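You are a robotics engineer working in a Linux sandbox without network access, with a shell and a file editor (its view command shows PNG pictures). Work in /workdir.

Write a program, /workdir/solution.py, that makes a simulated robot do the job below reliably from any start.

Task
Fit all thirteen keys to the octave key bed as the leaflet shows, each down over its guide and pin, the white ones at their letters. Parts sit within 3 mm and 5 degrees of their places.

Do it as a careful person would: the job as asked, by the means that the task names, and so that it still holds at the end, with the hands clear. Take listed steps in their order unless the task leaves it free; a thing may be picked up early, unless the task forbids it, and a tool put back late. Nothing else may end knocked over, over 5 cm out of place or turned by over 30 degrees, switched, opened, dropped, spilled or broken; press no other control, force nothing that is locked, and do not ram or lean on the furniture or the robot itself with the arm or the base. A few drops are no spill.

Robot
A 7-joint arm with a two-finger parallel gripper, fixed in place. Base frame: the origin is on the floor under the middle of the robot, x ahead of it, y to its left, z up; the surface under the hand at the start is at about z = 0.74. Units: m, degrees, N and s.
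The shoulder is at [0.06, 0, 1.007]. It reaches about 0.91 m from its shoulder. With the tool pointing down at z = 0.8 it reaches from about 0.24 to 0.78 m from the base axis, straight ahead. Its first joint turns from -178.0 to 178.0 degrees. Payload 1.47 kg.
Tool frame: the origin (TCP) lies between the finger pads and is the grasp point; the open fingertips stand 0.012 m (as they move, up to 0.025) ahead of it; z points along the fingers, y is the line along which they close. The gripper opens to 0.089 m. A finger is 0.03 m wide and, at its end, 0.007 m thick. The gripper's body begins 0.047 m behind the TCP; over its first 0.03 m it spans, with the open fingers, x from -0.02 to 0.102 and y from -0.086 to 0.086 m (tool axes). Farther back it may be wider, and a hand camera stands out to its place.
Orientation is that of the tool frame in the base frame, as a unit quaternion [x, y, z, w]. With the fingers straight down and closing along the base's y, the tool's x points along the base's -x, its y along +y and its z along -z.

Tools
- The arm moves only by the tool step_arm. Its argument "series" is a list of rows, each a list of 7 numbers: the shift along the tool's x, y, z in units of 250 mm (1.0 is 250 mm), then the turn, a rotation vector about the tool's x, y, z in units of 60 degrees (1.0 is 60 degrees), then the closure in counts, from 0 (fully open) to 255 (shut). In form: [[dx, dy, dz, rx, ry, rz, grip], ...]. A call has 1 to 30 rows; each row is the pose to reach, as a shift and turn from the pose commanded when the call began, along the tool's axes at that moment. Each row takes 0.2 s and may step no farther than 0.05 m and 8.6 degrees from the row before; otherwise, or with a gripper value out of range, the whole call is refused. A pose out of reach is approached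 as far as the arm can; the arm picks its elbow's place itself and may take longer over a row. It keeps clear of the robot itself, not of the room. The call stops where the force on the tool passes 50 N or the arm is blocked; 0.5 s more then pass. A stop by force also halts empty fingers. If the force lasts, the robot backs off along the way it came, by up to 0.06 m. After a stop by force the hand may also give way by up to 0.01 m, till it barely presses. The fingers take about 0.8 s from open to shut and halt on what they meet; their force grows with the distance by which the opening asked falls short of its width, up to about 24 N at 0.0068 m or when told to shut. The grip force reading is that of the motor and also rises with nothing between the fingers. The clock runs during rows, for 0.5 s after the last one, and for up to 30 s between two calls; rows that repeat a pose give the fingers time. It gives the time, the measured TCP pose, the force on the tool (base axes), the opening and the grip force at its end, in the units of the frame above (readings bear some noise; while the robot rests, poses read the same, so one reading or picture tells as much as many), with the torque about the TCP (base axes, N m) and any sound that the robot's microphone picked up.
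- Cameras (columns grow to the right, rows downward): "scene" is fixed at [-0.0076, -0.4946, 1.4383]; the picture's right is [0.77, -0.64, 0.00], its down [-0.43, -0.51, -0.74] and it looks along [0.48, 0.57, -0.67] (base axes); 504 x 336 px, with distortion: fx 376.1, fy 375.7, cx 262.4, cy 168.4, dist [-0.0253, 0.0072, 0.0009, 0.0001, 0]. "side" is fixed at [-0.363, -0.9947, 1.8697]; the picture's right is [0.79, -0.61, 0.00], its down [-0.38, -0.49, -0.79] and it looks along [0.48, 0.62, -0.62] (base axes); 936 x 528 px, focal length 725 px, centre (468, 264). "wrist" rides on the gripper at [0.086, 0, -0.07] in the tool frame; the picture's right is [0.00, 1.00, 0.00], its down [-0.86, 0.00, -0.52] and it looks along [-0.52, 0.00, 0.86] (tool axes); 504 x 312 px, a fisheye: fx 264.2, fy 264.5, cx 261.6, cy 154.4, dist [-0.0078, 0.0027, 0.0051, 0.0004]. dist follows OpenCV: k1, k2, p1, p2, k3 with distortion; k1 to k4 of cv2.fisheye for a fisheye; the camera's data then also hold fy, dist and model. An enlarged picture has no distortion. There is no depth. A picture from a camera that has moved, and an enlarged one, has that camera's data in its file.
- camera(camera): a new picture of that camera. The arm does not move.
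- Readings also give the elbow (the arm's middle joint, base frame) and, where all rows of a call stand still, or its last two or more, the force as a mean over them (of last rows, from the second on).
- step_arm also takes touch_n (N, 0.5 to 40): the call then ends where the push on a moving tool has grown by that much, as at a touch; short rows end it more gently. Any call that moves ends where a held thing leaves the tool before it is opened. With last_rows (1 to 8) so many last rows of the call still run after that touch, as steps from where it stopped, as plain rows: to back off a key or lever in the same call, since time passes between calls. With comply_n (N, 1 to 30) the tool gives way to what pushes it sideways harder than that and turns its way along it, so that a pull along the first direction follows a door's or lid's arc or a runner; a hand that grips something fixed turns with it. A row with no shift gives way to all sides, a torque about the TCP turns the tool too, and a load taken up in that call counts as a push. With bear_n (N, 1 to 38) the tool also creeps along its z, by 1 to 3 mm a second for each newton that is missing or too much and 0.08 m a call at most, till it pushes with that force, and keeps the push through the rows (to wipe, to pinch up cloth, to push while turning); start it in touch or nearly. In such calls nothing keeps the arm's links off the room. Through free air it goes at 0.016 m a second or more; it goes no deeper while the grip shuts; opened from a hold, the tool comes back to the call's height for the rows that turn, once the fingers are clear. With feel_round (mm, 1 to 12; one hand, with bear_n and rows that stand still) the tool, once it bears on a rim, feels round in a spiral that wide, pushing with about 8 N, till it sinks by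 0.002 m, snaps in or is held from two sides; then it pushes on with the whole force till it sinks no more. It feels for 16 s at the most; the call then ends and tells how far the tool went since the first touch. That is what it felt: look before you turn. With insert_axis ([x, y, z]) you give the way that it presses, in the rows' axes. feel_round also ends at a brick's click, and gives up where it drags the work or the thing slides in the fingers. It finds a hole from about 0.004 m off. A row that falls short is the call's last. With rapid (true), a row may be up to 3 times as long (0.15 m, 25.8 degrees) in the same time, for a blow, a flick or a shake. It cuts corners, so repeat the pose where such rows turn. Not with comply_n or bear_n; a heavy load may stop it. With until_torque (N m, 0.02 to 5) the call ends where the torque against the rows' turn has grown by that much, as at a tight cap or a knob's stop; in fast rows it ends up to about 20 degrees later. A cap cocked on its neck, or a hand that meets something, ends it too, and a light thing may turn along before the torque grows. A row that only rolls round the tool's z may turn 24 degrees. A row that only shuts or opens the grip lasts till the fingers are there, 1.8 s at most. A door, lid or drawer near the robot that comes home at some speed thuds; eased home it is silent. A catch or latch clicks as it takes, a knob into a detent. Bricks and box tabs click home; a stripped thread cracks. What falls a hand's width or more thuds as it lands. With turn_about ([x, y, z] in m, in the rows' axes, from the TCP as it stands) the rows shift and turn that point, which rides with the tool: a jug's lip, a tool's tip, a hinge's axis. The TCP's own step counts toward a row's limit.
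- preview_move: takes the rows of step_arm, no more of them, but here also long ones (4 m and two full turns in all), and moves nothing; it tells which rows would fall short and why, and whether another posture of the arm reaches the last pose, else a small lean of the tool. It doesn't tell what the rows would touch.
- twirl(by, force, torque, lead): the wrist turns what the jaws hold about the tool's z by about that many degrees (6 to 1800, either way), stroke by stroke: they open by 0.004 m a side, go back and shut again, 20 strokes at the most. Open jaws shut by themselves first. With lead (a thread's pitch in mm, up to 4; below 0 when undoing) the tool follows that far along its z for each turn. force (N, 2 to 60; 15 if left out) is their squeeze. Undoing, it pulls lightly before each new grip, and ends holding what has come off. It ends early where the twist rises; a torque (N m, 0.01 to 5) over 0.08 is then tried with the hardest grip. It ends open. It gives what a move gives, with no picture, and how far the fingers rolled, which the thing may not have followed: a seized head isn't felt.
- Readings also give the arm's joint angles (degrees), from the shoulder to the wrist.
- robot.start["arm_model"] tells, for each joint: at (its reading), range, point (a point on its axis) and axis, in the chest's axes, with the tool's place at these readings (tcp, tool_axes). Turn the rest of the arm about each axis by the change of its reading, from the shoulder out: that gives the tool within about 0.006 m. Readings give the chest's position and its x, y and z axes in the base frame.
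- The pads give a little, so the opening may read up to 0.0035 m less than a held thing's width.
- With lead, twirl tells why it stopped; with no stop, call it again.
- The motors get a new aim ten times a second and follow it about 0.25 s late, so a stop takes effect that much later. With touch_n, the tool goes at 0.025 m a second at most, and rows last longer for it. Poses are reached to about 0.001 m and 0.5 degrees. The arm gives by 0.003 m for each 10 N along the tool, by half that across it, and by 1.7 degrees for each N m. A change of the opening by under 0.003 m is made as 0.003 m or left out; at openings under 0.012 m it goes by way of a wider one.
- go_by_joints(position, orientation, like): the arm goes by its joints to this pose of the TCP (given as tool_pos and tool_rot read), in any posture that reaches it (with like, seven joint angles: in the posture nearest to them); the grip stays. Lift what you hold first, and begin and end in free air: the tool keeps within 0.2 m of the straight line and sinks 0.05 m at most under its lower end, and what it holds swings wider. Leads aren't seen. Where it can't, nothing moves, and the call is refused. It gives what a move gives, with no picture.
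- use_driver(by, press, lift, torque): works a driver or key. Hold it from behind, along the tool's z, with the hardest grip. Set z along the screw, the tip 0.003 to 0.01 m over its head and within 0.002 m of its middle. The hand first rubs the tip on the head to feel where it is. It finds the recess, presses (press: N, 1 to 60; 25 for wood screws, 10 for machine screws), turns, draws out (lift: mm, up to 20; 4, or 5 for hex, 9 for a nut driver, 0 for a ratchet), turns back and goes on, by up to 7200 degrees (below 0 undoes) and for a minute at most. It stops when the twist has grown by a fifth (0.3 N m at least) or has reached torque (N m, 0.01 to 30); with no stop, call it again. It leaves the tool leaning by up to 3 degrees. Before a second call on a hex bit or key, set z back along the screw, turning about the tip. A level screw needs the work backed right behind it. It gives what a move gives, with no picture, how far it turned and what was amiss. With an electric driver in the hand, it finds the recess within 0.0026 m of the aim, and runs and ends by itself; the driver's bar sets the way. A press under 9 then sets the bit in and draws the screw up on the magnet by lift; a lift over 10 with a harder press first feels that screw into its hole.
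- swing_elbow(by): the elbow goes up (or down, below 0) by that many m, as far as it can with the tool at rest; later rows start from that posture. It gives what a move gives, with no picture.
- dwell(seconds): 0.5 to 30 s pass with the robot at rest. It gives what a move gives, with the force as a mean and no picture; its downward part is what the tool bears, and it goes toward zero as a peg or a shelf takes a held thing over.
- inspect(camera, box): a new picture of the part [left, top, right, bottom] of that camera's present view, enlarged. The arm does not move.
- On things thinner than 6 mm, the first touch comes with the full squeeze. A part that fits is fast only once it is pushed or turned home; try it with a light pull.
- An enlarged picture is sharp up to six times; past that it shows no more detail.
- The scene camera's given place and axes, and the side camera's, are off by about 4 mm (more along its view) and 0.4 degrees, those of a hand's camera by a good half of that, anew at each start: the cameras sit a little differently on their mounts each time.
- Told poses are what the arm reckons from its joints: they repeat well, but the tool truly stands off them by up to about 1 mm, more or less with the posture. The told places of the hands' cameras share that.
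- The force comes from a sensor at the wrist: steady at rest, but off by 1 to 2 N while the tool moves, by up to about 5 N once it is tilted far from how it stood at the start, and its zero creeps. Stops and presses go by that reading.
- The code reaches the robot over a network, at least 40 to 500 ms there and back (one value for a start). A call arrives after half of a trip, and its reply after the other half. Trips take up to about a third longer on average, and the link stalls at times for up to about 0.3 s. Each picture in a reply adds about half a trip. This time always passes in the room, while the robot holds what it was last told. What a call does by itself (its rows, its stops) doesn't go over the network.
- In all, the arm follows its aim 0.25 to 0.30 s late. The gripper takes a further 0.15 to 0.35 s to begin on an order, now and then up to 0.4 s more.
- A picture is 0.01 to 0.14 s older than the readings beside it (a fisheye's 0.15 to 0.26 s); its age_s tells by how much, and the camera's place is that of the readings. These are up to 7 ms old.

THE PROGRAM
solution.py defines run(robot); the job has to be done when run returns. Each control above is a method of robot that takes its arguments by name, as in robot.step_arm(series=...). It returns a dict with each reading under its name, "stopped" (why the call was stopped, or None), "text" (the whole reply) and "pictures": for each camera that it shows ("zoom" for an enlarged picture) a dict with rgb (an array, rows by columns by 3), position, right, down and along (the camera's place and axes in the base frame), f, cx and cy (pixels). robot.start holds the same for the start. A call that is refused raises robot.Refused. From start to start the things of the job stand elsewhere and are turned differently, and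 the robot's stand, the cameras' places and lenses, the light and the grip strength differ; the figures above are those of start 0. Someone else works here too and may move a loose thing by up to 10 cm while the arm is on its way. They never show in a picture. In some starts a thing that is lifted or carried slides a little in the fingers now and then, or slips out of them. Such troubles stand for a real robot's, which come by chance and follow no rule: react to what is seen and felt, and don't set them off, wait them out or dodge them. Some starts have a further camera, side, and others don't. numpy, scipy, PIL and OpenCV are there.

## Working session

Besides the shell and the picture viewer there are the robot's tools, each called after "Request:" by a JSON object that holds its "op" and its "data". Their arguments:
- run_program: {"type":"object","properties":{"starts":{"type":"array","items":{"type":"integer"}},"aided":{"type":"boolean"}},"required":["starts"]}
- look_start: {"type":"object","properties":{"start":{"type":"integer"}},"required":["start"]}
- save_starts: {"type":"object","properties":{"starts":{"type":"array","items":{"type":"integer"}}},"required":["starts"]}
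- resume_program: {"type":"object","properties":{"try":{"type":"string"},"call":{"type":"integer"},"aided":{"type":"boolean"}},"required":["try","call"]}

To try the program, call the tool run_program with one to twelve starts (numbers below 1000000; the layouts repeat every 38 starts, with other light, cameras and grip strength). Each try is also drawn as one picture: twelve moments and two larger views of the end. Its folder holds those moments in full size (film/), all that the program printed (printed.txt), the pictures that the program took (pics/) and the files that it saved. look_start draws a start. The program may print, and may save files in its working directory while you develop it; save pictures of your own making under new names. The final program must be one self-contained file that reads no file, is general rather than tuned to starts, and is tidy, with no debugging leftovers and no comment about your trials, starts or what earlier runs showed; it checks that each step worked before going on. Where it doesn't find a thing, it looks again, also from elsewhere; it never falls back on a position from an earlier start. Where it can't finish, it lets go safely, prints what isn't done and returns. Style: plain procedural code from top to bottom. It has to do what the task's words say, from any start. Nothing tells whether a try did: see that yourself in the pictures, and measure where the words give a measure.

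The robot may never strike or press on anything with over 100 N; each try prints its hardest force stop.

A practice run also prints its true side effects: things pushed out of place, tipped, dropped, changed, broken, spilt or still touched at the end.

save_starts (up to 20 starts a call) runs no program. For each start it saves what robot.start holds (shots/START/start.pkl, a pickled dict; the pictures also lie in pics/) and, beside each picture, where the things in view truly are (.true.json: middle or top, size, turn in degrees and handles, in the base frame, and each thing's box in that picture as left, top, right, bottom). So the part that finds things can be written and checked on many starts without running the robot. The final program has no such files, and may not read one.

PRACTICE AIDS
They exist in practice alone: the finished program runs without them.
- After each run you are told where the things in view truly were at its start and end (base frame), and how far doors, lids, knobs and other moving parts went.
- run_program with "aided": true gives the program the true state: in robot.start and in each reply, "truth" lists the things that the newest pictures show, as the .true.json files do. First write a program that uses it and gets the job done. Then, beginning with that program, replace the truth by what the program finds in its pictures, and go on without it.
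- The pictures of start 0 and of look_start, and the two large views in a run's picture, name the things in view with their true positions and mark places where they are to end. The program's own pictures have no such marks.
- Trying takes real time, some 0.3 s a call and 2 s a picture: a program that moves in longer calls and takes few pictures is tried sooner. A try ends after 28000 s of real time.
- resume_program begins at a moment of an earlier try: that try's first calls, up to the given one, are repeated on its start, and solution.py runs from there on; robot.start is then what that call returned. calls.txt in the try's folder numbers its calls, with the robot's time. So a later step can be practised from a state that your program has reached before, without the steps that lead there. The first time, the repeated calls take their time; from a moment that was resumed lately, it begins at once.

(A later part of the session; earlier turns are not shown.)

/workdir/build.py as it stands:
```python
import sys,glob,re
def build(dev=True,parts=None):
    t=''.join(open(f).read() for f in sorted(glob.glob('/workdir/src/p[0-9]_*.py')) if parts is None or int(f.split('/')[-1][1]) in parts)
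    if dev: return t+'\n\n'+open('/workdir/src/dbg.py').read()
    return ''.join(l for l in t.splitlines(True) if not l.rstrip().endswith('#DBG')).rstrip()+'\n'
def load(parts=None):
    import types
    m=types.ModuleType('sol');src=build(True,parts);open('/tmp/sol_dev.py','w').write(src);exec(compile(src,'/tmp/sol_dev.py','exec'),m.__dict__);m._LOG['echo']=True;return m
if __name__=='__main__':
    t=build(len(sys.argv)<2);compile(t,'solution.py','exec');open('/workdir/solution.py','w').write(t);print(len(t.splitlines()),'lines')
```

```bash
cd /workdir && wc -l src/*.py && cat /tmp/e1.py && cat exp.py
```

```text
    43 src/dbg.py
    65 src/explib.py
    62 src/fitlib.py
   326 src/p1_models.py
   530 src/p2_vision.py
   270 src/p3_arm.py
   196 src/p4_survey.py
   321 src/p5_pick.py
   214 src/p6_place.py
    81 src/p7_run.py
  2108 total
def run(robot):
    begin(robot)
    r = "014_start4" if abs(robot.start["t"] - 410.1) < 3 else "014_start8"
    import glob
    f = {"014_start4": "/workdir/runs/014_start4/dbg/051_confirm.pkl", "014_start8": "/workdir/runs/014_start8/dbg/054_confirm.pkl"}[r]
    restore(f)
    key = [k for k in world["loose"] if k["model"] is WHITES[2]][0]
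    forget(key)
    world["lost"] = {"model": WHITES[2], "pose": tool_now(), "fell": True}
    for _ in range(14):
        try:
            next_step()
        except Trouble as t:
            log("TROUBLE", t)
        if len(world["fitted"]) > 7: break
import sys,glob
from build import build
open('solution.py','w').write(build()+'\n\n'+'''
def begin(robot):
    start = robot.start
    lens = start["pictures"].get("wrist") or robot.camera(camera="wrist")["pictures"]["wrist"]
    world.update(robot=robot, reading=start, lens=lens, closure=0, eye=np.eye(4), doubt=5.0,
                 table=740.0, bed=None, leaflet=None, wall=None, loose=[], fitted=[], held=None, lost=None,
                 ground=[], round=0, mounts=[], headroom=0.0, avoid=[], odd=[], bed_lost=False)
    world["arm"] = start.get("arm_model") or pickle.load(open("/workdir/shots/0/start.pkl", "rb"))["arm_model"]
    world["aim"] = tool_now()
    world["mount"] = inv(tool_now()) @ told_pose(world["lens"])
'''+open(sys.argv[1]).read())
```

```bash
cd /workdir && cat src/p0*.py src/p1_models.py src/p2_vision.py 2>/dev/null
```

```text
"""Fit thirteen keys to the octave key bed, in the order of its leaflet.

Lengths are in mm and angles in degrees; poses are 4 x 4 matrices. Bed and key frames have
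x to the player's right, y from the front to the pins and z up from the underside.
"""
import functools
import itertools

import cv2
import numpy as np
from numpy.linalg import inv, norm
from scipy.optimize import least_squares
from scipy.spatial import ConvexHull
from scipy.spatial.transform import Rotation

# ---------------------------------------------------------------- measures

PITCH = 165 / 7
WHITE_X = [(i - 3.5) * PITCH for i in range(8)]
SHARP_X = [-73.07, -44.79, -3.37, 23.57, 50.51]
WHITE_NAMES = ["low C", "D", "E", "F", "G", "A", "B", "high C"]
SHARP_NAMES = ["C sharp", "D sharp", "F sharp", "G sharp", "A sharp"]
TAILS = [(-11.3, 2.7), (-7.3, 7.3), (-2.7, 11.3), (-11.3, 1.65),
         (-8.4, 5.0), (-5.0, 8.4), (-1.65, 11.3), (-11.3, 11.3)]
DOT_COLOURS = [(.78, .16, .16), (.93, .50, .16), (.93, .80, .20), (.18, .58, .25),
               (.13, .62, .64), (.16, .28, .75), (.46, .20, .64), (.78, .16, .16)]
KEY_HEIGHT, SHARP_HEIGHT = 19.6, 31.0
FELT_Z, GUIDE_Z, PIN_Z, PIN_Y = 19.8, 34.3, 44.5, 52.03
CARRY_Z = 88.0
LEAFLET_LEAN = 62.0

SHOULDER = np.array([60.0, 0.0, 1007.0])
ARM_SPAN, UPPER_ARM, WRIST_BACK, WRIST_SIDE = 649.0, 298.0, 246.8, 76.0
FULL_OPENING = 88.8

world = {}


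class Trouble(Exception):
    """A step that did not work."""


# ---------------------------------------------------------------- poses and solids

def shift(x=0.0, y=0.0, z=0.0):
    pose = np.eye(4)
    pose[:3, 3] = x, y, z
    return pose


def twist(six):
    pose = shift(*six[:3])
    pose[:3, :3] = Rotation.from_rotvec(six[3:], degrees=True).as_matrix()
    return pose


def untwist(pose):
    return np.r_[pose[:3, 3], Rotation.from_matrix(pose[:3, :3]).as_rotvec(degrees=True)]


def turn(axis, angle):
    first, second = {"x": (1, 2), "y": (2, 0), "z": (0, 1)}[axis]
    pose = np.eye(4)
    pose[first, first] = pose[second, second] = np.cos(np.radians(angle))
    pose[second, first] = np.sin(np.radians(angle))
    pose[first, second] = -pose[second, first]
    return pose


def apply(pose, points):
    return np.asarray(points, float) @ pose[:3, :3].T + pose[:3, 3]


def heading(vector):
    return np.degrees(np.arctan2(vector[1], vector[0]))


def wrap(angle):
    return (angle + 180) % 360 - 180


def on_table(x, y, yaw):
    return shift(x, y, world["table"]) @ turn("z", yaw)


def grid(*axes):
    return np.stack(np.meshgrid(*axes, indexing="ij"), -1).reshape(-1, len(axes)).astype(float)


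def spread(limit, step):
    count = int(round(limit / step))
    return np.arange(-count, count + 1) * step


def box(x0, x1, y0, y1, z0, z1):
    """A convex solid is six planes (a, b, c, d), with a x + b y + c z + d below 0 inside."""
    return np.array([[-1, 0, 0, x0], [1, 0, 0, -x1], [0, -1, 0, y0],
                     [0, 1, 0, -y1], [0, 0, -1, z0], [0, 0, 1, -z1]], float)


def plane(normal, point):
    normal = np.array(normal) / norm(normal)
    return np.r_[normal, -normal @ point]


def placed_at(pose, solids):
    return np.reshape(solids, (-1, 6, 4)) @ inv(pose)


def joined(groups):
    return np.concatenate([np.zeros((0, 6, 4))] + list(groups))


def gap(points, solids):
    """For each point, a lower bound of its distance from the solids."""
    if not len(solids):
        return np.full(len(points), 1e3)
    planes = solids.transpose(1, 0, 2).reshape(-1, 4)
    heights = planes[:, :3] @ points.T + planes[:, 3:]
    return heights.reshape(6, len(solids), -1).max(0).min(0)


def blocked(points, eye, solids, skin=0.2):
    """For each point, whether the line from it to the eye passes through a solid."""
    if not len(solids):
        return np.zeros(len(points), bool)
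    planes = solids.transpose(1, 0, 2).reshape(-1, 4)
    here = (planes[:, :3] @ points.T + planes[:, 3:] + skin).reshape(6, len(solids), -1)
    there = (planes[:, :3] @ eye + planes[:, 3] + skin).reshape(6, len(solids), 1)
    cross = here / (here - there + 1e-9)
    enter = np.where(here > 0, np.where(there > 0, 2.0, cross), 0.0).max(0)
    leave = np.where(there > 0, np.where(here > 0, -1.0, cross), 1.0).min(0)
    return (enter < leave).any(0)


def shell(x0, x1, y0, y1, z0, z1, step):
    """Points on the faces of a box."""
    limits = np.array([[x0, x1], [y0, y1], [z0, z1]], float)
    points = grid(*[np.linspace(a, b, int(np.ceil(abs(b - a) / step)) + 1) for a, b in limits])
    return points[(np.isclose(points, limits[:, 0]) | np.isclose(points, limits[:, 1])).any(1)]


# ---------------------------------------------------------------- models of the things

def segment(start, end):
    """Edge samples are rows of a point and the edge's direction there."""
    start, end = np.array(start, float), np.array(end, float)
    length = norm(end - start)
    if length < 2:
        return np.zeros((0, 6))
    count = int(np.ceil(1.6 * np.sqrt(length)))
    margin = min(0.3, 1.6 / length)
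    points = start + np.linspace(margin, 1 - margin, count)[:, None] * (end - start)
    return np.c_[points, np.tile((end - start) / length, (count, 1))]


def outline(corners, z):
    return np.vstack([segment((*a, z), (*b, z)) for a, b in zip(corners, corners[1:] + corners[:1])])


def rectangle(x0, x1, y0, y1, z):
    return outline([(x0, y0), (x1, y0), (x1, y1), (x0, y1)], z)


def ring(x, y, z, radius, count):
    angles = np.arange(count) * 2 * np.pi / count
    cos, sin = np.cos(angles), np.sin(angles)
    return np.c_[x + radius * cos, y + radius * sin, z + 0 * cos, -sin, cos, 0 * cos]


def white_model(index):
    left, right = TAILS[index]
    top, hole = KEY_HEIGHT, ((left + right) / 2, 66.05)
    corners = [(-11.3, -75), (11.3, -75), (11.3, -27), (right, -27),
               (right, 75), (left, 75), (left, -27), (-11.3, -27)]
    posts = [(-11.3, -75), (11.3, -75), (left, 75), (right, 75)]
    posts += [(x, -27) for x, tail in ((-11.3, left), (11.3, right)) if x != tail]
    edges = [outline(corners, 0), outline(corners, top), ring(0, -62.1, top, 6.95, 20),
             ring(*hole, top, 2.45, 10), ring(*hole, 0, 2.45, 10), rectangle(-9.3, 9.3, -73, -29, 0)]
    edges += [segment((*p, 0), (*p, top)) for p in posts]
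    return {"name": WHITE_NAMES[index], "white": index, "edges": np.vstack(edges), "outer_only": None,
            "solids": np.array([box(-11.3, 11.3, -75, -27, 0, top), box(left, right, -30, 75, 0, top)]),
            "skin": np.vstack([shell(-11.3, 11.3, -75, -27, 0, top, 12), shell(left, right, -27, 75, 0, top, 12)]),
            "corners": grid((-11.3, 11.3), (-75, 75), (0, top)),
            "rails": grid(sorted({-11.3, left, right, 11.3}), (0, top)), "rim": ring(*hole, top, 2.45, 40),
            "hole": np.r_[hole, 0], "pocket": np.array([0, -67.7, 0]), "half_length": 75.0}


def sharp_model():
    low, top = KEY_HEIGHT, SHARP_HEIGHT
    inner = [ring(0, 41.4, low, 2.78, 14), ring(0, 41.4, 0, 2.78, 14),
             rectangle(-5.55, 5.55, 33.1, 50.25, low), rectangle(-4.4, 4.4, -45.3, 32.9, top)]
    outer = [rectangle(-5.7, 5.7, -50.35, 50.35, 0), segment((-5.7, -50.35, low), (5.7, -50.35, low))]
    for side in (-1, 1):
        x = 5.7 * side
        outer += [segment((x, -50.4, low), (x, 33, low))[::2], segment((x, 33, low), (4.5 * side, 33, top))[::2],
                  segment((x, -50.35, 0), (x, -50.35, low))[::2], segment((x, 50.35, 0), (x, 50.35, low))[::2],
                  segment((x, -50.35, low), (4.5 * side, -45.3, top))[::2]]
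    inner, outer = np.vstack(inner), np.vstack(outer)
    crown = box(0, 0, 0, 33, low - 0.6, top)
    crown[:3] = (plane((-11.4, 0, 1.15), (-5.75, 0, low)), plane((11.4, 0, 1.15), (5.75, 0, low)),
                 plane((0, -11.4, 5.1), (0, -50.4, low)))
    return {"name": "sharp", "white": None, "edges": np.vstack([inner, outer]),
            "outer_only": np.r_[np.zeros(len(inner), bool), np.ones(len(outer), bool)],
            "solids": np.array([box(-5.75, 5.75, -50.4, 50.4, 0, low), crown]),
            "skin": shell(-5.75, 5.75, -50.4, 50.4, 0, top, 12),
            "corners": grid((-5.75, 5.75), (-50.4, 50.4), (0, top)),
            "rails": np.vstack([grid((-5.7, 5.7), (0, low)), grid((-4.4, 4.4), (top,))]),
            "rim": ring(0, 41.4, low, 2.78, 40),
            "hole": np.array([0, 41.4, 0]), "pocket": np.array([0, -43.2, 0]), "half_length": 50.4}


def bed_model():
    edges = [rectangle(-94.8, 94.8, 68.5, 110, 42)]
    solids = [box(-109.6, 109.6, -111.5, 110, 0, FELT_Z), box(-96.5, 96.5, -111.5, -91.4, 0, 24),
              box(-94.8, 94.8, 68.5, 110, 0, 42)]
    edges += [segment((-94, y, 24), (94, y, 24)) for y in (-111.5, -91.4)]
    for x0, x1 in ((-109.6, -96.6), (96.6, 109.6)):
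        edges.append(rectangle(x0, x1, -112.2, 110.3, 28.4))
        solids.append(box(x0, x1, -112.2, 110.3, 0, 28.4))
    for x in WHITE_X:
        edges += [ring(x - 5.03, -101.75, 24.05, 4.08, 12),
                  rectangle(x - 8.3, x + 8.3, -85.75, -77.6, GUIDE_Z)[::2]]
        solids.append(box(x - 8.3, x + 8.3, -85.75, -77.6, 0, GUIDE_Z))
    for x in SHARP_X:
        edges.append(rectangle(x - 2.85, x + 2.85, -36.6, -28.6, GUIDE_Z)[::2])
        solids.append(box(x - 2.85, x + 2.85, -36.6, -28.6, 0, GUIDE_Z))
    edges += [ring(29.93 + 6 * i, 77.16 + 6 * j, 42.05, 1.55, 4) for i in range(0, 10, 3) for j in range(0, 5, 2)]
    return {"edges": np.vstack(edges), "outer_only": None, "solids": np.array(solids),
            "pins": box(-89, 85, PIN_Y - 2, PIN_Y + 2, 0, PIN_Z),
            "corners": grid((-110, 110), (-112, 112), (20, 42))}


def leaflet_model():
    """The leaflet's frame lies in the middle of its foot line, with y towards its back."""
    board = turn("x", LEAFLET_LEAN)
    edges = np.vstack([rectangle(-210, 210, 3, 300, 0), rectangle(107, 196, 18, 112, 0),
                       segment((-203, 142, 0), (203, 142, 0))]
                      + [segment((u, 10, 0), (u, 270, 0)) for u in (-101.5, 0, 101.5)])
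    wedge = box(-210, 210, 0, 195, 0, 266)
    wedge[2] = plane(board[:3, 2], (0, 0, 0))
    cells = grid((-146, -47, 53, 152), (66, 198), (0,))
    dark = grid((-22, 22), (-14, 14), (0,))
    light = np.array([(-42, 26, 0), (42, -24, 0), (-5, 43, 0), (28, 36, 0), (-28, -36, 0), (10, -44, 0)])
    return {"edges": np.c_[apply(board, edges[:, :3]), edges[:, 3:] @ board[:3, :3].T],
            "outer_only": None, "solids": wedge[None],
            "spots": apply(board, (cells[:, None] + np.vstack([dark, light])).reshape(-1, 3))}


def in_frame_of(frame, model):
    """The same key, described in a frame that is turned against its own."""
    edges = np.c_[model["edges"][:, :3] @ frame[:3, :3], model["edges"][:, 3:] @ frame[:3, :3]]
    return model | {"edges": edges, "solids": placed_at(inv(frame), model["solids"])}


WHITES = [white_model(i) for i in range(8)]
SHARP, BED, LEAFLET = sharp_model(), bed_model(), leaflet_model()
SEATS = [{"name": name, "model": SHARP, "pose": shift(x, PIN_Y - SHARP["hole"][1], FELT_Z)}
         for name, x in zip(SHARP_NAMES, SHARP_X)]
SEATS += [{"name": model["name"], "model": model, "pose": shift(x, PIN_Y - model["hole"][1], FELT_Z)}
          for model, x in zip(WHITES, WHITE_X)]


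UPRIGHT, ON_END = 0, 1
RESTS = [np.eye(4), turn("x", 90), turn("y", -90), turn("y", 180), turn("y", 90)]


def resting(model, rest):
    """A key's pose on a level plane through the origin: upright, on its head end, or with another face up."""
    return shift(z=-apply(RESTS[rest], model["corners"])[:, 2].min()) @ RESTS[rest]


def is_upright(pose):
    return pose[2, 2] > 0.997 and abs(pose[2, 3] - world["table"]) < 4


def tip_depth(opening):
    """How far the fingertips stand ahead of the TCP."""
    return float(np.interp(opening, (0, 12, 23, 30, 37, 54, 72, 89), (24.5, 25.2, 25.3, 25.1, 24.5, 22.2, 18.2, 12.3)))


def finger_boxes(opening):
    tip, inner = tip_depth(opening), opening / 2
    half = [(-16, 16, inner, inner + 7, tip - 12, tip), (-16, 16, inner, inner + 13, tip - 38, tip - 11),
            (-14, 14, inner, inner + 20, tip - 54, tip - 36), (-8, 8, inner, inner + 36, tip - 64, tip - 46),
            (-8, 8, inner, inner + 49 - opening / 13, tip - 92, tip - 58)]
    return half + [(x0, x1, -y1, -y0, z0, z1) for x0, x1, y0, y1, z0, z1 in half]


BODY_POINTS = np.vstack([shell(*limits, 18) for limits in (
    (-27, 27, -52, 52, -90, -42), (-37, 37, -52, 52, -180, -90), (-58, -33, -18, 18, -124, -82),
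    (76, 110, -17, 17, -100, -64), (36, 84, -12, 12, -130, -92), (-38, 38, -38, 38, -290, -180))])


@functools.lru_cache(maxsize=None)
def hand_points_at(opening):
    fingers = [shell(*limits, 5 if limits[5] > -5 else 12) for limits in finger_boxes(opening)]
    return np.vstack(fingers + [BODY_POINTS])


def hand_points(opening):
    return hand_points_at(round(2 * opening) / 2)


def on_known_table(points, margin=0.0):
    """Whether the points lie among the places where things have been seen on the table."""
    ground = np.array(world["ground"] + list(apply(world["bed"], BED["corners"])[:, :2]))
    sides = ConvexHull(ground).equations
    return (points[:, :2] @ sides[:, :2].T + sides[:, 2]).max(1) < margin


def things(without=None, thin=False):
    """The solids on the table, but for one thing; with thin, the row of pins counts as one."""
    groups = [placed_at(key["pose"], key["model"]["solids"]) for key in world["loose"] if key is not without]
    if world["bed"] is not None:
        groups += [placed_at(world["bed"] @ seat["pose"], seat["model"]["solids"])
                   for seat in world["fitted"] if seat is not without]
        if without is not BED:
            groups.append(placed_at(world["bed"], BED["solids"]))
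        if thin:
            groups.append(placed_at(world["bed"], BED["pins"]))
    if world["leaflet"] is not None and without is not LEAFLET:
        groups.append(placed_at(world["leaflet"], LEAFLET["solids"]))
    return joined(groups)


# ---------------------------------------------------------------- pictures

def told_pose(picture):
    left, _, right = np.linalg.svd(np.array([picture["right"], picture["down"], picture["along"]]).T)
    pose = shift(*np.array(picture["position"]) * 1000)
    pose[:3, :3] = left @ right
    return pose


def make_view(picture, on_hand=True):
    """A picture with its camera's pose and the parts of the hand that stand in its way."""
    view = {"lens": picture, "rgb": np.asarray(picture["rgb"], np.float32), "told": told_pose(picture)}
    view["camera"], view["hand"], view["held"], view["slopes"] = view["told"], joined([]), joined([]), {}
    view["log"] = np.log(view["rgb"] + 15)
    view["smooth"] = np.sqrt(cv2.GaussianBlur(view["rgb"], (0, 0), 0.6) + 25)
    if on_hand:
        view["camera"] = view["told"] @ world["eye"]
        view["tool"] = view["told"] @ inv(world["mount"])
        view["hand"] = finger_solids(view["tool"], opening_now())
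        if world["held"]:
            view["held"] = placed_at(view["tool"] @ world["held"]["pose"], world["held"]["model"]["solids"])
< truncated lines 348-584 >
...r dark pictures on white, or None."""
    frame = table_frame()
    places = grid(np.arange(110, 420, 10), spread(260, 10), (0,))
    best = (0.0, None)
    for angle in spread(33, 3):
        spots = apply(turn("z", angle - 90), LEAFLET["spots"])
        total, count = np.zeros((len(places), 8)), np.zeros((len(places), 8))
        for view in views:
            at = pixels(view, apply(frame, places[:, None] + spots))
            light = sample(cv2.GaussianBlur(view["log"][..., 1:].mean(-1), (0, 0), 1.2), at).reshape(-1, 8, 10)
            seen = in_frame(view["lens"], at).reshape(-1, 8, 10).all(-1)
            contrast = np.sort(light[..., 4:], -1)[..., 1] - light[..., :4].mean(-1)
            total += seen * np.clip(contrast, -0.3, 0.3)
            count += seen
        score = (total / np.maximum(count, 1)).sum(1)
        if score.max() > best[0]:
            best = score.max(), frame @ shift(*places[np.argmax(score)]) @ turn("z", angle - 90)
    score, pose = best
    log("leaflet score", score)  #DBG
    if score < 0.8:
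        return None
    fits = []
    for panel in (-1, 0, 1):
        fitted, votes = pose @ shift(100 * panel), 0.0
        for view in views:
            trial = fitted
            for within, angle, step in ((20, 6, 4), (6, 2, 1.5)):
                twists = level_twists(within, within, angle, step, 200)
                trial, _ = search(view, LEAFLET, trial, twists, step, joined([]))
            trial, support, count = refine(view, LEAFLET, trial, (5, 5, 0.5, 0.1, 0.1, 1), joined([]))
            log("leaflet fit", panel, support, count, untwist(inv(pose) @ trial))  #DBG
            votes += (support - 0.4) * count
            if support > 0.5 and count > 90:
                fitted = trial
        fits.append((votes, fitted))
    return max(fits, key=lambda fit: fit[0])[1]


def find_wall(views):
    """The wall along the table's left side, where the wood's warm colour ends, as a solid, or None."""
    frame = table_frame()
    along, offsets = np.arange(-150, 260, 8), np.arange(100, 640, 2)
    best = (0.0, None)
    for angle in spread(21, 0.75):
        line = frame @ turn("z", angle)
        points = apply(line, grid(offsets, along, (0,))[:, [1, 0, 2]])
        total, count = np.zeros(len(offsets)), np.zeros(len(offsets))
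        for view in views:
            spots = pixels(view, points).reshape(len(offsets), len(along), 2)
            colour, seen = sample(view["log"], spots), in_frame(view["lens"], spots)
            warmth = cv2.blur(colour[..., 0] - colour[..., 2], (1, 3))
            drop = np.minimum(rolled(warmth, -2, 0), rolled(warmth, -12, 0)) - np.maximum(
                rolled(warmth, 2, 0), rolled(warmth, 25, 0))
            seen &= rolled(seen, -12, 0) & rolled(seen, 25, 0)
            total += (np.tanh(drop / 0.4) * seen).sum(1)
            count += seen.sum(1)
        score = (total / np.maximum(count, len(along)))[12:-25]
        if score.max() > best[0]:
            best = score.max(), line @ shift(0, offsets[12 + np.argmax(score)])
    log("wall score", best[0])  #DBG
    return placed_at(best[1], box(-2000, 2000, 0, 500, -800, 2000)) if best[0] > 0.2 else None


# ---------------------------------------------------------------- finding keys

def bar_guesses(view):
    """Long light and dark bars on the table: (is light, x, y, heading of the bar)."""
    camera = view["camera"]
    height = camera[2, 3] - world["table"]
    lens = view["lens"]
    ray = camera[:3, :3] @ ((lens["rgb"].shape[1] / 2 - lens["cx"]) / lens["f"],
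                            (lens["rgb"].shape[0] / 2 - lens["cy"]) / lens["f"], 1)
    centre = camera[:3, 3] - ray * height / min(ray[2], -0.3)
    image, valid, points = top_view(view, centre, min(0.95 * height, 420), 18, 2)
    found = []
    for light, channel, third in ((True, image[..., 2], 21), (False, -image[..., 0], 13)):
        channel = np.where(valid, channel, np.median(channel[valid])).astype(np.float32)
        scores = []
        for angle in range(0, 180, 4):
            strip = cv2.blur(rotated(channel, -angle), (3, third))
            flanks = [np.min([rolled(strip, 0, s * k) for k in (7, 9, 11)], 0) for s in (-1, 1)]
            ridge = strip - np.maximum(*flanks)
            parts = [rolled(ridge, k * third, 0) for k in (-1, 0, 1)]
            ends = strip - np.maximum(rolled(strip, 2 * third + 6, 0), rolled(strip, -2 * third - 6, 0))
            scores.append(rotated(np.min(parts, 0) + 0.2 * np.mean(parts, 0) + 0.2 * np.clip(ends, -1, 1), angle))
        score, angles = np.max(scores, 0) * valid, np.argmax(scores, 0) * 4
        for _ in range(14):
            at = np.unravel_index(np.argmax(score), score.shape)
            if score[at] < 0.22:
                break
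            found.append((light, *points[at][:2], angles[at]))
            local = apply(inv(on_table(*points[at][:2], angles[at])), points)
            score[(abs(local[..., 0]) < 3.2 * third) & (abs(local[..., 1]) < 15)] = 0
    return found


def dot_colour(view, pose):
    """The colour of a white key's dot, relative to the white beside it."""
    dot = colours(view, apply(pose, grid((-3, 0, 3), (-65, -62, -59), (KEY_HEIGHT,))))
    white = colours(view, apply(pose, grid((-8.3, 8.3), (-71.5, -69.5, -54, -52), (KEY_HEIGHT,))))
    return np.median(dot, 0) / np.maximum(np.median(white, 0), 1)


def dot_misfits(view, pose):
    colour = dot_colour(view, pose)
    units = np.array(DOT_COLOURS) / norm(DOT_COLOURS, axis=1, keepdims=True)
    return norm(units - colour / (norm(colour) + 1e-9), axis=1)


def looks_right(view, model, pose):
    """Whether the colours at a fitted key are those of that key."""
    if model is SHARP:
        inside = colours(view, apply(pose, grid((0,), spread(36, 6), (15,))))
        around = colours(view, apply(pose, np.vstack([grid((-24, 24), spread(36, 9), (15,)),
                                                      grid((0,), (-70, 70), (15,))])))
        (red, _, blue), (wood_red, _, wood_blue) = np.median(inside, 0) + 5, np.median(around, 0) + 5
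        return red < 0.85 * wood_red or (red < 1.25 * wood_red and red / blue < 0.8 * wood_red / wood_blue)
    misfits = dot_misfits(view, pose)
    return misfits[model["white"]] < min(misfits.min() + 1e-6, 0.25)


def hole_seen(view, model, pose):
    """The share of the rim of the key's pin hole that the picture bears out; a half where it is hidden."""
    rim = model | {"edges": model["rim"], "outer_only": None}
    _, support, count = refine(view, rim, pose, (0.3, 0.5, 0.01, 0.01, 0.01, 0.01), joined([]), (1.5, 1.25))
    return support if count else 0.5


def fit_key(view, model, pose, within, solids, both_ends=True):
    """Fit a key that stands on the table near that pose: (pose, score)."""
    if within > 4:
        pose, _ = search(view, model, pose, level_twists(min(within, 9), within, 5, 1.8, 60), 1.8, solids)
    pose, _ = search(view, model, pose, level_twists(2.4, 2.4, 1.8, 0.6, 60), 0.6, solids)
    pose, support, count = refine(view, model, pose, ON_TABLE, solids, (2, 1.5, 1.25))
    ends = apply(pose, [(0, s * model["half_length"], 15) for s in (-1, 1)])
    whole = in_frame(view["lens"], pixels(view, ends)).all() and not blocked(
        ends, view["camera"][:3, 3], view["hand"]).any()
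    return pose, support * (whole or not both_ends) * looks_right(view, model, pose)


def lies_free(model, pose, solids, give):
    skin = apply(pose, model["skin"])
    return min(gap(skin, solids).min(), skin[:, 2].min() - world["table"]) > -give


def keys_in(view):
    """The keys that stand upright on the table in this picture, and the bars that are no such keys."""
    fixed = joined([placed_at(world[name], model["solids"])
                    for name, model in (("bed", BED), ("leaflet", LEAFLET)) if world[name] is not None])
    found, odd = [], []
    for light, x, y, angle in bar_guesses(view):
        middle = np.array([[x, y, world["table"] + 18]])
        if gap(middle, fixed)[0] < 2 or blocked(middle, view["camera"][:3, 3], fixed)[0]:
            continue
        fits = []
        for yaw in (angle - 90, angle + 90):
            pose, models = on_table(x, y, yaw), [SHARP]
            if light:
                rough = [search(view, WHITES[i], pose @ shift(-WHITES[i]["hole"][0]),
                                level_twists(4, 16, 4, 2, 60), 2, fixed) for i in (0, 1, 2, 7)]
                pose = max(rough, key=lambda fit: fit[1])[0]
                misfits = dot_misfits(view, pose)
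                models = [model for model, misfit in zip(WHITES, misfits) if misfit < min(misfits.min() + 0.04, 0.3)]
            fits += [(model, *fit_key(view, model, pose, 5 if light else 14, fixed)) for model in models]
        log("bar", light, x, y, angle, [(f[0]["name"], round(f[2], 2)) for f in fits], level=2)  #DBG
        model, pose, score = max(fits, key=lambda fit: fit[2], default=(None, None, 0))
        if score > 0.6 and lies_free(model, pose, fixed, 1.5):
            found.append({"model": model, "pose": pose, "score": score})
        else:
            odd.append((light, middle[0]))
    return found, odd




# ---------------------------------------------------------------- finding a key that has fallen

def straight_edges(view):
    """The long straight edges of an enlarged picture, each as the rays from the camera to its two ends."""
    lens, ends = view["lens"], np.zeros((0, 2, 2))
    for channel in (0, 2):
        image = np.uint8(np.clip(88 * (view["log"][..., channel] - 2.7), 0, 255))
        lines = cv2.createLineSegmentDetector(cv2.LSD_REFINE_STD, 0.6, 0.7, 1.5).detect(image)[0]
        if lines is not None:
            ends = np.concatenate([ends, lines.reshape(-1, 2, 2)])
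    ends = ends[norm(ends[:, 0] - ends[:, 1], axis=1) > lens["f"] / 17]
    flat = (ends - (lens["cx"], lens["cy"])) / lens["f"]
    return np.concatenate([flat, np.ones((len(flat), 2, 1))], -1) @ view["camera"][:3, :3].T


def cut_rays(view, rays, other_view, other_rays):
    """Where the rays of each edge meet the plane through each edge of another picture, and that plane's normal."""
    eye, normals = view["camera"][:3, 3], np.cross(other_rays[:, 0], other_rays[:, 1])
    normals /= norm(normals, axis=1, keepdims=True)
    depth = (normals @ (other_view["camera"][:3, 3] - eye))[:, None] / (
        np.einsum("aek,bk->abe", rays, normals) + 1e-9)
    return eye + depth[..., None] * rays[:, None], normals


def lines_in_the_air(views, solids):
    """Straight edges that the pictures agree on and that belong to no known thing, the plainest first."""
    lines = [np.zeros((0, 2, 3))]
    for first, second in itertools.combinations([(view, straight_edges(view)) for view in views], 2):
        (ends, normals), (other_ends, other_normals) = cut_rays(*first, *second), cut_rays(*second, *first)
        way = ends[:, :, 1] - ends[:, :, 0]
        shares = np.einsum("abek,abk->abe", other_ends.swapaxes(0, 1) - ends[:, :, :1], way) / (
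            (way * way).sum(-1, keepdims=True) + 1e-9)
        shares = np.clip(np.sort(shares), 0, 1)
        ends = ends[:, :, :1] + shares[..., None] * way[:, :, None]
        length, heights = norm(ends[:, :, 1] - ends[:, :, 0], axis=-1), ends[..., 2] - world["table"]
        lines.append(ends[(abs(other_normals @ normals.T) < 0.975) & (length > 18) & (length < 155)
                          & (heights.min(-1) > 6) & (heights.max(-1) < 125) & (np.ptp(heights, axis=-1) < 0.8 * length)])
    lines = np.concatenate(lines)
    if not len(lines):
        return []
    points = lines[:, :1] + np.linspace(0.05, 0.95, 12)[:, None] * (lines[:, 1:] - lines[:, :1])
    gaps = gap(points.reshape(-1, 3), solids).reshape(len(lines), -1)
    strengths = []
    for view in views:
        spots = pixels(view, points)
        normal = (spots[:, -1:] - spots[:, :1])[..., ::-1] * (-1, 1)
        strengths.append(edge_strength(view, spots, normal / (norm(normal, axis=-1, keepdims=True) + 1e-9), 1.0).mean(1))
    scores = np.sort(strengths, 0)[:-1].mean(0) ** 2 * norm(lines[:, 1] - lines[:, 0], axis=1) ** 0.5
    scores *= (gaps.min(1) > -1.5) & (np.median(gaps, 1) > 1.5)
    chosen = []
    while scores.max() > 0.15 and len(chosen) < 8:
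        start, end = lines[np.argmax(scores)]
        chosen.append((start, end))
        log("line", scores.max(), start, end, level=3)  #DBG
        scores[norm(np.cross(lines - start, (end - start) / norm(end - start)), axis=-1).max(1) < 4] = 0
    return chosen


def poses_along(views, model, start, end, solids):
    """Scored poses of a key, at every roll and either way round, that have one of their long edges on this line."""
    way = end - start
    line = (shift(*(start + end) / 2) @ turn("z", heading(way) - 90)
            @ turn("x", np.degrees(np.arcsin(way[2] / norm(way)))))
    middle = model["corners"].mean(0)
    twists = np.array([(-x, y, middle[2] - z, 0, 0, 0) for x, z in model["rails"] for y in spread(12, 2)])
    for flip, roll, along in itertools.product((0, 180), range(0, 360, 15),
                                               spread(model["half_length"] - norm(way) / 2, 24)):
        pose = line @ turn("z", flip) @ turn("y", roll) @ shift(*(0, along, 0) - middle)
        pose, score = search(views, model, pose, twists, 1.5, joined([]))
        if lies_free(model, pose, solids, 6):
            yield score, pose


def find_fallen(views, model, hunches=()):
    """The best fit of a key that may lie in any way and on anything: (score, pose)."""
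    solids, middle = things(), shift(*model["corners"].mean(0))
    guesses, fits = list(hunches), []
    for start, end in lines_in_the_air(views, solids):
        scored = sorted(poses_along(views, model, start, end, solids), key=lambda guess: -guess[0])
        guesses += [pose for _, pose in scored[:4]]

    def settle(pose):
        for twists in (grid(spread(2, 1), spread(8, 1), spread(2, 1), (0,), spread(9, 3), (0,)),
                       grid(spread(2, 1), (0,), spread(2, 1), spread(3, 1), (0,), spread(3, 1))):
            pose, _ = search(views, model, pose, twists, 1.0, solids)
        pose, _, _ = refine(views, model, pose, (4, 4, 4, 3, 8, 3), solids, (6, 5, 4, 3))
        each = [refine(view, model, pose, (0.7, 0.7, 0.7, 0.2, 0.2, 0.2), solids)[1:] for view in views]
        support = sum(share * count for share, count in each) / max(sum(count for _, count in each), 55 * len(views))
        fits.append((support * lies_free(model, pose, solids, 4), pose))

    for pose in guesses:
        settle(pose)
    if fits:
        best = max(fits, key=lambda fit: fit[0])[1]
        for flip, roll in itertools.product((0, 180), (0, 90, 180, 270)):
            settle(best @ middle @ turn("z", flip) @ turn("y", roll) @ inv(middle))
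    log("fallen", len(guesses), sorted([round(fit[0], 2) for fit in fits])[::-1][:12], "turned", [round(fit[0], 2) for fit in fits[-8:]])  #DBG
    return max(fits, key=lambda fit: fit[0], default=(0.0, None))
```

```bash
cd /workdir && sed -n 1,260p src/p2_vision.py
```

```text
# ---------------------------------------------------------------- pictures

def told_pose(picture):
    left, _, right = np.linalg.svd(np.array([picture["right"], picture["down"], picture["along"]]).T)
    pose = shift(*np.array(picture["position"]) * 1000)
    pose[:3, :3] = left @ right
    return pose


def make_view(picture, on_hand=True):
    """A picture with its camera's pose and the parts of the hand that stand in its way."""
    view = {"lens": picture, "rgb": np.asarray(picture["rgb"], np.float32), "told": told_pose(picture)}
    view["camera"], view["hand"], view["held"], view["slopes"] = view["told"], joined([]), joined([]), {}
    view["log"] = np.log(view["rgb"] + 15)
    view["smooth"] = np.sqrt(cv2.GaussianBlur(view["rgb"], (0, 0), 0.6) + 25)
    if on_hand:
        view["camera"] = view["told"] @ world["eye"]
        view["tool"] = view["told"] @ inv(world["mount"])
        view["hand"] = finger_solids(view["tool"], opening_now())
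        if world["held"]:
            view["held"] = placed_at(view["tool"] @ world["held"]["pose"], world["held"]["model"]["solids"])
    return view


def finger_solids(tool, opening):
    return placed_at(tool, [box(*limits) - [0, 0, 0, 1.2] for limits in finger_boxes(opening)])


def opening_now():
    return world["reading"]["opening"] * 1000


def project(lens, points):
    """Pixels of points given in the camera's frame."""
    x, y, z = points[..., 0], points[..., 1], points[..., 2]
    k = lens.get("dist")
    if lens.get("model") == "fisheye":
        off = np.hypot(x, y) + 1e-9
        angle = np.arctan2(off, z)
        square = angle * angle
        scale = angle * (1 + square * (k[0] + square * (k[1] + square * (k[2] + square * k[3])))) / off
        x, y = x * scale, y * scale
    else:
        x, y = x / np.maximum(z, 1), y / np.maximum(z, 1)
        if k is not None:
            square = np.minimum(x * x + y * y, 2)
            scale = 1 + square * (k[0] + square * (k[1] + square * k[4]))
            x, y = (x * scale + 2 * k[2] * x * y + k[3] * (square + 2 * x * x),
                    y * scale + 2 * k[3] * x * y + k[2] * (square + 2 * y * y))
    return np.stack([lens["f"] * x + lens["cx"], lens.get("fy", lens["f"]) * y + lens["cy"]], -1)


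def pixels(view, points):
    return project(view["lens"], apply(inv(view["camera"]), points))


def in_frame(lens, spots, margin=3):
    rows, columns = np.shape(lens["rgb"])[:2]
    return ((spots > margin) & (spots < (columns - 1 - margin, rows - 1 - margin))).all(-1)


def sample(image, spots, how=cv2.INTER_LINEAR):
    """The image's values at a 2-d array of pixels."""
    spots = spots.astype(np.float32)
    return np.concatenate([cv2.remap(image, part[..., 0], part[..., 1], how, borderMode=cv2.BORDER_REPLICATE)
                           for part in np.array_split(spots, len(spots) // 30000 + 1)])


def colours(view, points):
    return sample(view["rgb"], pixels(view, points)[None])[0]


def top_view(view, centre, half, height, step):
    """The picture laid flat on a level plane: (log colours, where they are valid, the points)."""
    offsets = spread(half, step)
    points = grid(centre[0] + offsets, centre[1] + offsets, (world["table"] + height,))
    spots = pixels(view, points).reshape(len(offsets), len(offsets), 2)
    points = points.reshape(len(offsets), len(offsets), 3)
    coarse = points[::4, ::4]
    hidden = blocked(coarse.reshape(-1, 3), view["camera"][:3, 3], view["hand"], -1).reshape(coarse.shape[:2])
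    hidden = hidden.repeat(4, 0).repeat(4, 1)[:len(offsets), :len(offsets)]
    return sample(view["log"], spots), in_frame(view["lens"], spots, 1) & ~hidden, points


# ---------------------------------------------------------------- fitting a model to edges

def seen_edges(view, model, pose, solids):
    """The model's visible edge samples: points, pixels, unit normals, and pixels per twist of the pose."""
    to_camera = inv(view["camera"]) @ pose
    eye = inv(to_camera)[:3, 3]
    points, along = model["edges"][:, :3], model["edges"][:, 3:]
    keep = in_frame(view["lens"], project(view["lens"], apply(to_camera, points)))
    keep &= ~blocked(points, eye, model["solids"])
    if model["outer_only"] is not None:
        sight = points - eye
        aside = np.cross(sight, along)
        aside *= 0.2 / norm(aside, axis=1, keepdims=True)
        sides = [blocked(points + sight + sign * aside, eye, model["solids"], 0) for sign in (-1, 1)]
        keep &= ~model["outer_only"] | (sides[0] != sides[1])
    keep[keep] = ~blocked(apply(pose, points[keep]), view["camera"][:3, 3], joined([solids, view["hand"]]))
    points, along = points[keep], along[keep]
    spots = project(view["lens"], apply(to_camera, points))
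    per_mm = np.stack([project(view["lens"], apply(to_camera, points + 0.01 * axis)) - spots
                       for axis in np.eye(3)], -1) / 0.01
    tangent = (per_mm @ along[:, :, None])[..., 0]
    normal = tangent[:, ::-1] * (-1, 1) / (norm(tangent, axis=1, keepdims=True) + 1e-9)
    per_degree = np.radians(np.cross(points[:, None], per_mm))
    return points, spots, normal, np.concatenate([per_mm, per_degree], -1)


def pixels_per_mm(motion):
    return np.median(norm(motion[:, :, :3], axis=(1, 2))) / np.sqrt(2)


def slopes(view, blur):
    """The colour structure tensor of the picture, scaled so that a step reads as its height squared."""
    if blur not in view["slopes"]:
        image = cv2.GaussianBlur(view["log"], (0, 0), blur) * (blur + 0.5) * 2.5 / 8
        dx, dy = cv2.Sobel(image, -1, 1, 0), cv2.Sobel(image, -1, 0, 1)
        view["slopes"][blur] = np.stack([(dx * dx).mean(-1), (dx * dy).mean(-1), (dy * dy).mean(-1)], -1)
    return view["slopes"][blur]


def edge_strength(view, spots, normal, blur):
    """From 0 to 1, how plainly the picture has an edge with that normal at each of a 2-d array of pixels."""
    xx, xy, yy = np.moveaxis(sample(slopes(view, blur), spots), -1, 0)
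    nx, ny = np.moveaxis(normal.astype(np.float32), -1, 0)
    across = np.maximum(xx * nx * nx + 2 * xy * nx * ny + yy * ny * ny, 0)
    strength = np.maximum(np.sqrt(across) - np.sqrt(np.maximum(xx + yy - across, 0)), 0)
    return strength / (strength + 0.3)


def as_list(views):
    return views if isinstance(views, list) else [views]


def search(views, model, pose, twists, step, solids):
    """Of the poses pose @ twist, spaced about step mm, the one with most edges under it, and its score."""
    total, count = np.zeros(len(twists)), 0
    for view in as_list(views):
        _, spots, normal, motion = seen_edges(view, model, pose, solids)
        if len(spots) >= 20:
            moved = spots + (twists @ motion.reshape(-1, 6).T).reshape(len(twists), -1, 2)
            blur = max(0.75, round(2 * pixels_per_mm(motion) * step) / 4)
            total, count = total + edge_strength(view, moved, normal, blur).sum(1), count + len(spots)
    best = int(np.argmax(total))
    return (pose @ twist(twists[best]), total[best] / count) if count else (pose, 0.0)


def nearest_edges(view, spots, normal, reach):
    """For each sample, how many pixels along its normal the picture's edge lies, and a weight for it."""
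    steps = spread(reach + 1, 0.25)
    profile = sample(view["smooth"], spots[:, None] + steps[:, None] * normal[:, None], cv2.INTER_CUBIC)
    slope, steps = norm(profile[:, 4:] - profile[:, :-4], axis=-1), steps[2:-2]
    before, here, after = slope[:, :-2], slope[:, 1:-1], slope[:, 2:]
    peaks = here * (here >= before) * (here > after) * np.exp(-0.5 * (steps[1:-1] / reach) ** 2)
    at = np.arange(len(spots)), np.argmax(peaks, 1)
    offset = steps[1:-1][at[1]] + 0.125 * np.clip(
        (before[at] - after[at]) / (before[at] - 2 * here[at] + after[at] - 1e-9), -1, 1)
    return offset, np.clip((here[at] - 0.15) / 0.6, 0, 1) * (peaks[at] > 0)


def edge_misses(view, model, pose, solids, reach):
    """Rows of how far each visible sample lies from an edge, its weight, and its shift per twist of the pose."""
    _, spots, normal, motion = seen_edges(view, model, pose, solids)
    if len(spots) < 20:
        return np.zeros((0, 8))
    unit = max(1.0, 0.38 * pixels_per_mm(motion))
    offset, weight = nearest_edges(view, spots, normal, reach * unit)
    return np.c_[offset / unit, weight, (normal[:, None] @ motion)[:, 0] / unit]


def refine(views, model, pose, freedom, solids, reaches=(3, 2, 1.5, 1.25)):
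    """Draw the pose onto the pictures' edges; freedom is how far each part of its twist may be off.

    Returns the pose, the share of visible samples that lie on an edge, and their number.
    """
    start, stiffness = pose, 1 / np.array(freedom, float) ** 2
    for reach in reaches:
        rows = np.vstack([edge_misses(view, model, pose, solids, reach) for view in as_list(views)])
        if not len(rows):
            return pose, 0.0, 0
        offset, weight, rates = rows[:, 0], rows[:, 1], rows[:, 2:]
        gone, change = untwist(inv(start) @ pose), np.zeros(6)
        for _ in range(4):
            trust = weight / (1 + ((offset - rates @ change) / (0.3 * reach)) ** 2) / 0.6 ** 2
            change = np.linalg.solve(rates.T @ (rates * trust[:, None]) + np.diag(stiffness),
                                     rates.T @ (trust * offset) - stiffness * gone)
        pose = pose @ twist(change)
    support = np.mean((abs(offset - rates @ change) < 0.75) & (weight > 0.15))
    return pose, float(support), len(rows)


def level_twists(across, along, angle, step, radius):
    """Twists in a thing's own x-y plane; one turn step moves a point at that radius by one step."""
    flat = grid(spread(across, step), spread(along, step), spread(angle, np.degrees(step / radius)))
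    return np.c_[flat[:, :2], np.zeros((len(flat), 3)), flat[:, 2]]


ON_TABLE = (10, 10, 0.5, 0.1, 0.1, 5)


# ---------------------------------------------------------------- finding the bed, the leaflet and the wall

def rotated(image, angle):
    middle = (len(image) - 1) / 2
    matrix = cv2.getRotationMatrix2D((middle, middle), float(angle), 1)
    return cv2.warpAffine(image, matrix, image.shape[::-1], borderMode=cv2.BORDER_REPLICATE)


def rolled(image, rows, columns):
    return np.roll(image, (-rows, -columns), (0, 1))


def felt_place(view):
    """The middle of the largest patch of red felt in the picture, or None."""
    image, valid, points = top_view(view, (350, 100), 900, FELT_Z, 4)
    redness = image[..., 0] - image[..., 1] - np.maximum(image[..., 1] - image[..., 2], 0)
    red = cv2.morphologyEx(np.uint8(valid & (redness > 0.42)), cv2.MORPH_OPEN, np.ones((5, 5)))
    count, labels, stats, _ = cv2.connectedComponentsWithStats(red)
    patches = [(stats[i, cv2.CC_STAT_AREA] * 16, points[labels == i].mean(0)) for i in range(1, count)]
    patches = [(area, middle) for area, middle in patches
               if 5000 < area < 45000 and 150 < norm(middle[:2] - SHOULDER[:2]) < 760]
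    return max(patches, key=lambda patch: patch[0])[1] if patches else None


def find_bed(view, near, within):
    """The bed's pose, at any turn and within that distance of a point, or None."""
    steps = level_twists(within, within, 0, 4, 110)
    guesses = [search(view, BED, on_table(*near[:2], angle), steps, 4, joined([])) for angle in range(0, 360, 3)]
    best = max(guesses, key=lambda guess: guess[1])[0]
    fits = [fit_bed(view, best @ turn("z", quarter), 8) for quarter in (0, 90, 180, 270)]
    pose, support = max(fits, key=lambda fit: fit[1])
    log("find bed", [round(f[1], 2) for f in fits])  #DBG
    return pose if support > 0.6 else None


def fit_bed(view, pose, within):
    solids = joined([view["held"]] + [placed_at(pose @ seat["pose"], seat["model"]["solids"])
                                      for seat in world["fitted"]])
    if within > 3:
        pose, _ = search(view, BED, pose, level_twists(within, within, 3, 1.6, 110), 1.6, solids)
    pose, _ = search(view, BED, pose, level_twists(2, 2, 0.8, 0.5, 110), 0.5, solids)
    freedom = (5, 5, world["doubt"], 0.12, 0.12, 2)
    reaches = (4, 3, 2, 1.5, 1.25) if world["doubt"] > 1 else (2, 1.5, 1.25)
    pose, support, count = refine(view, BED, pose, freedom, solids, reaches)
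    return pose, support * (count > 80)


def table_frame():
    """A frame at the bed whose x points across the table, away from the robot."""
    bed = world["bed"]
    yaw = heading(bed[:, 0])
    return on_table(*bed[:2, 3], yaw + 90 * round((heading(bed[:3, 3] - SHOULDER) - yaw) / 90))


def find_leaflet(views):
    """The leaflet's pose, from its two rows of four dark pictures on white, or None."""
    frame = table_frame()
    places = grid(np.arange(110, 420, 10), spread(260, 10), (0,))
```

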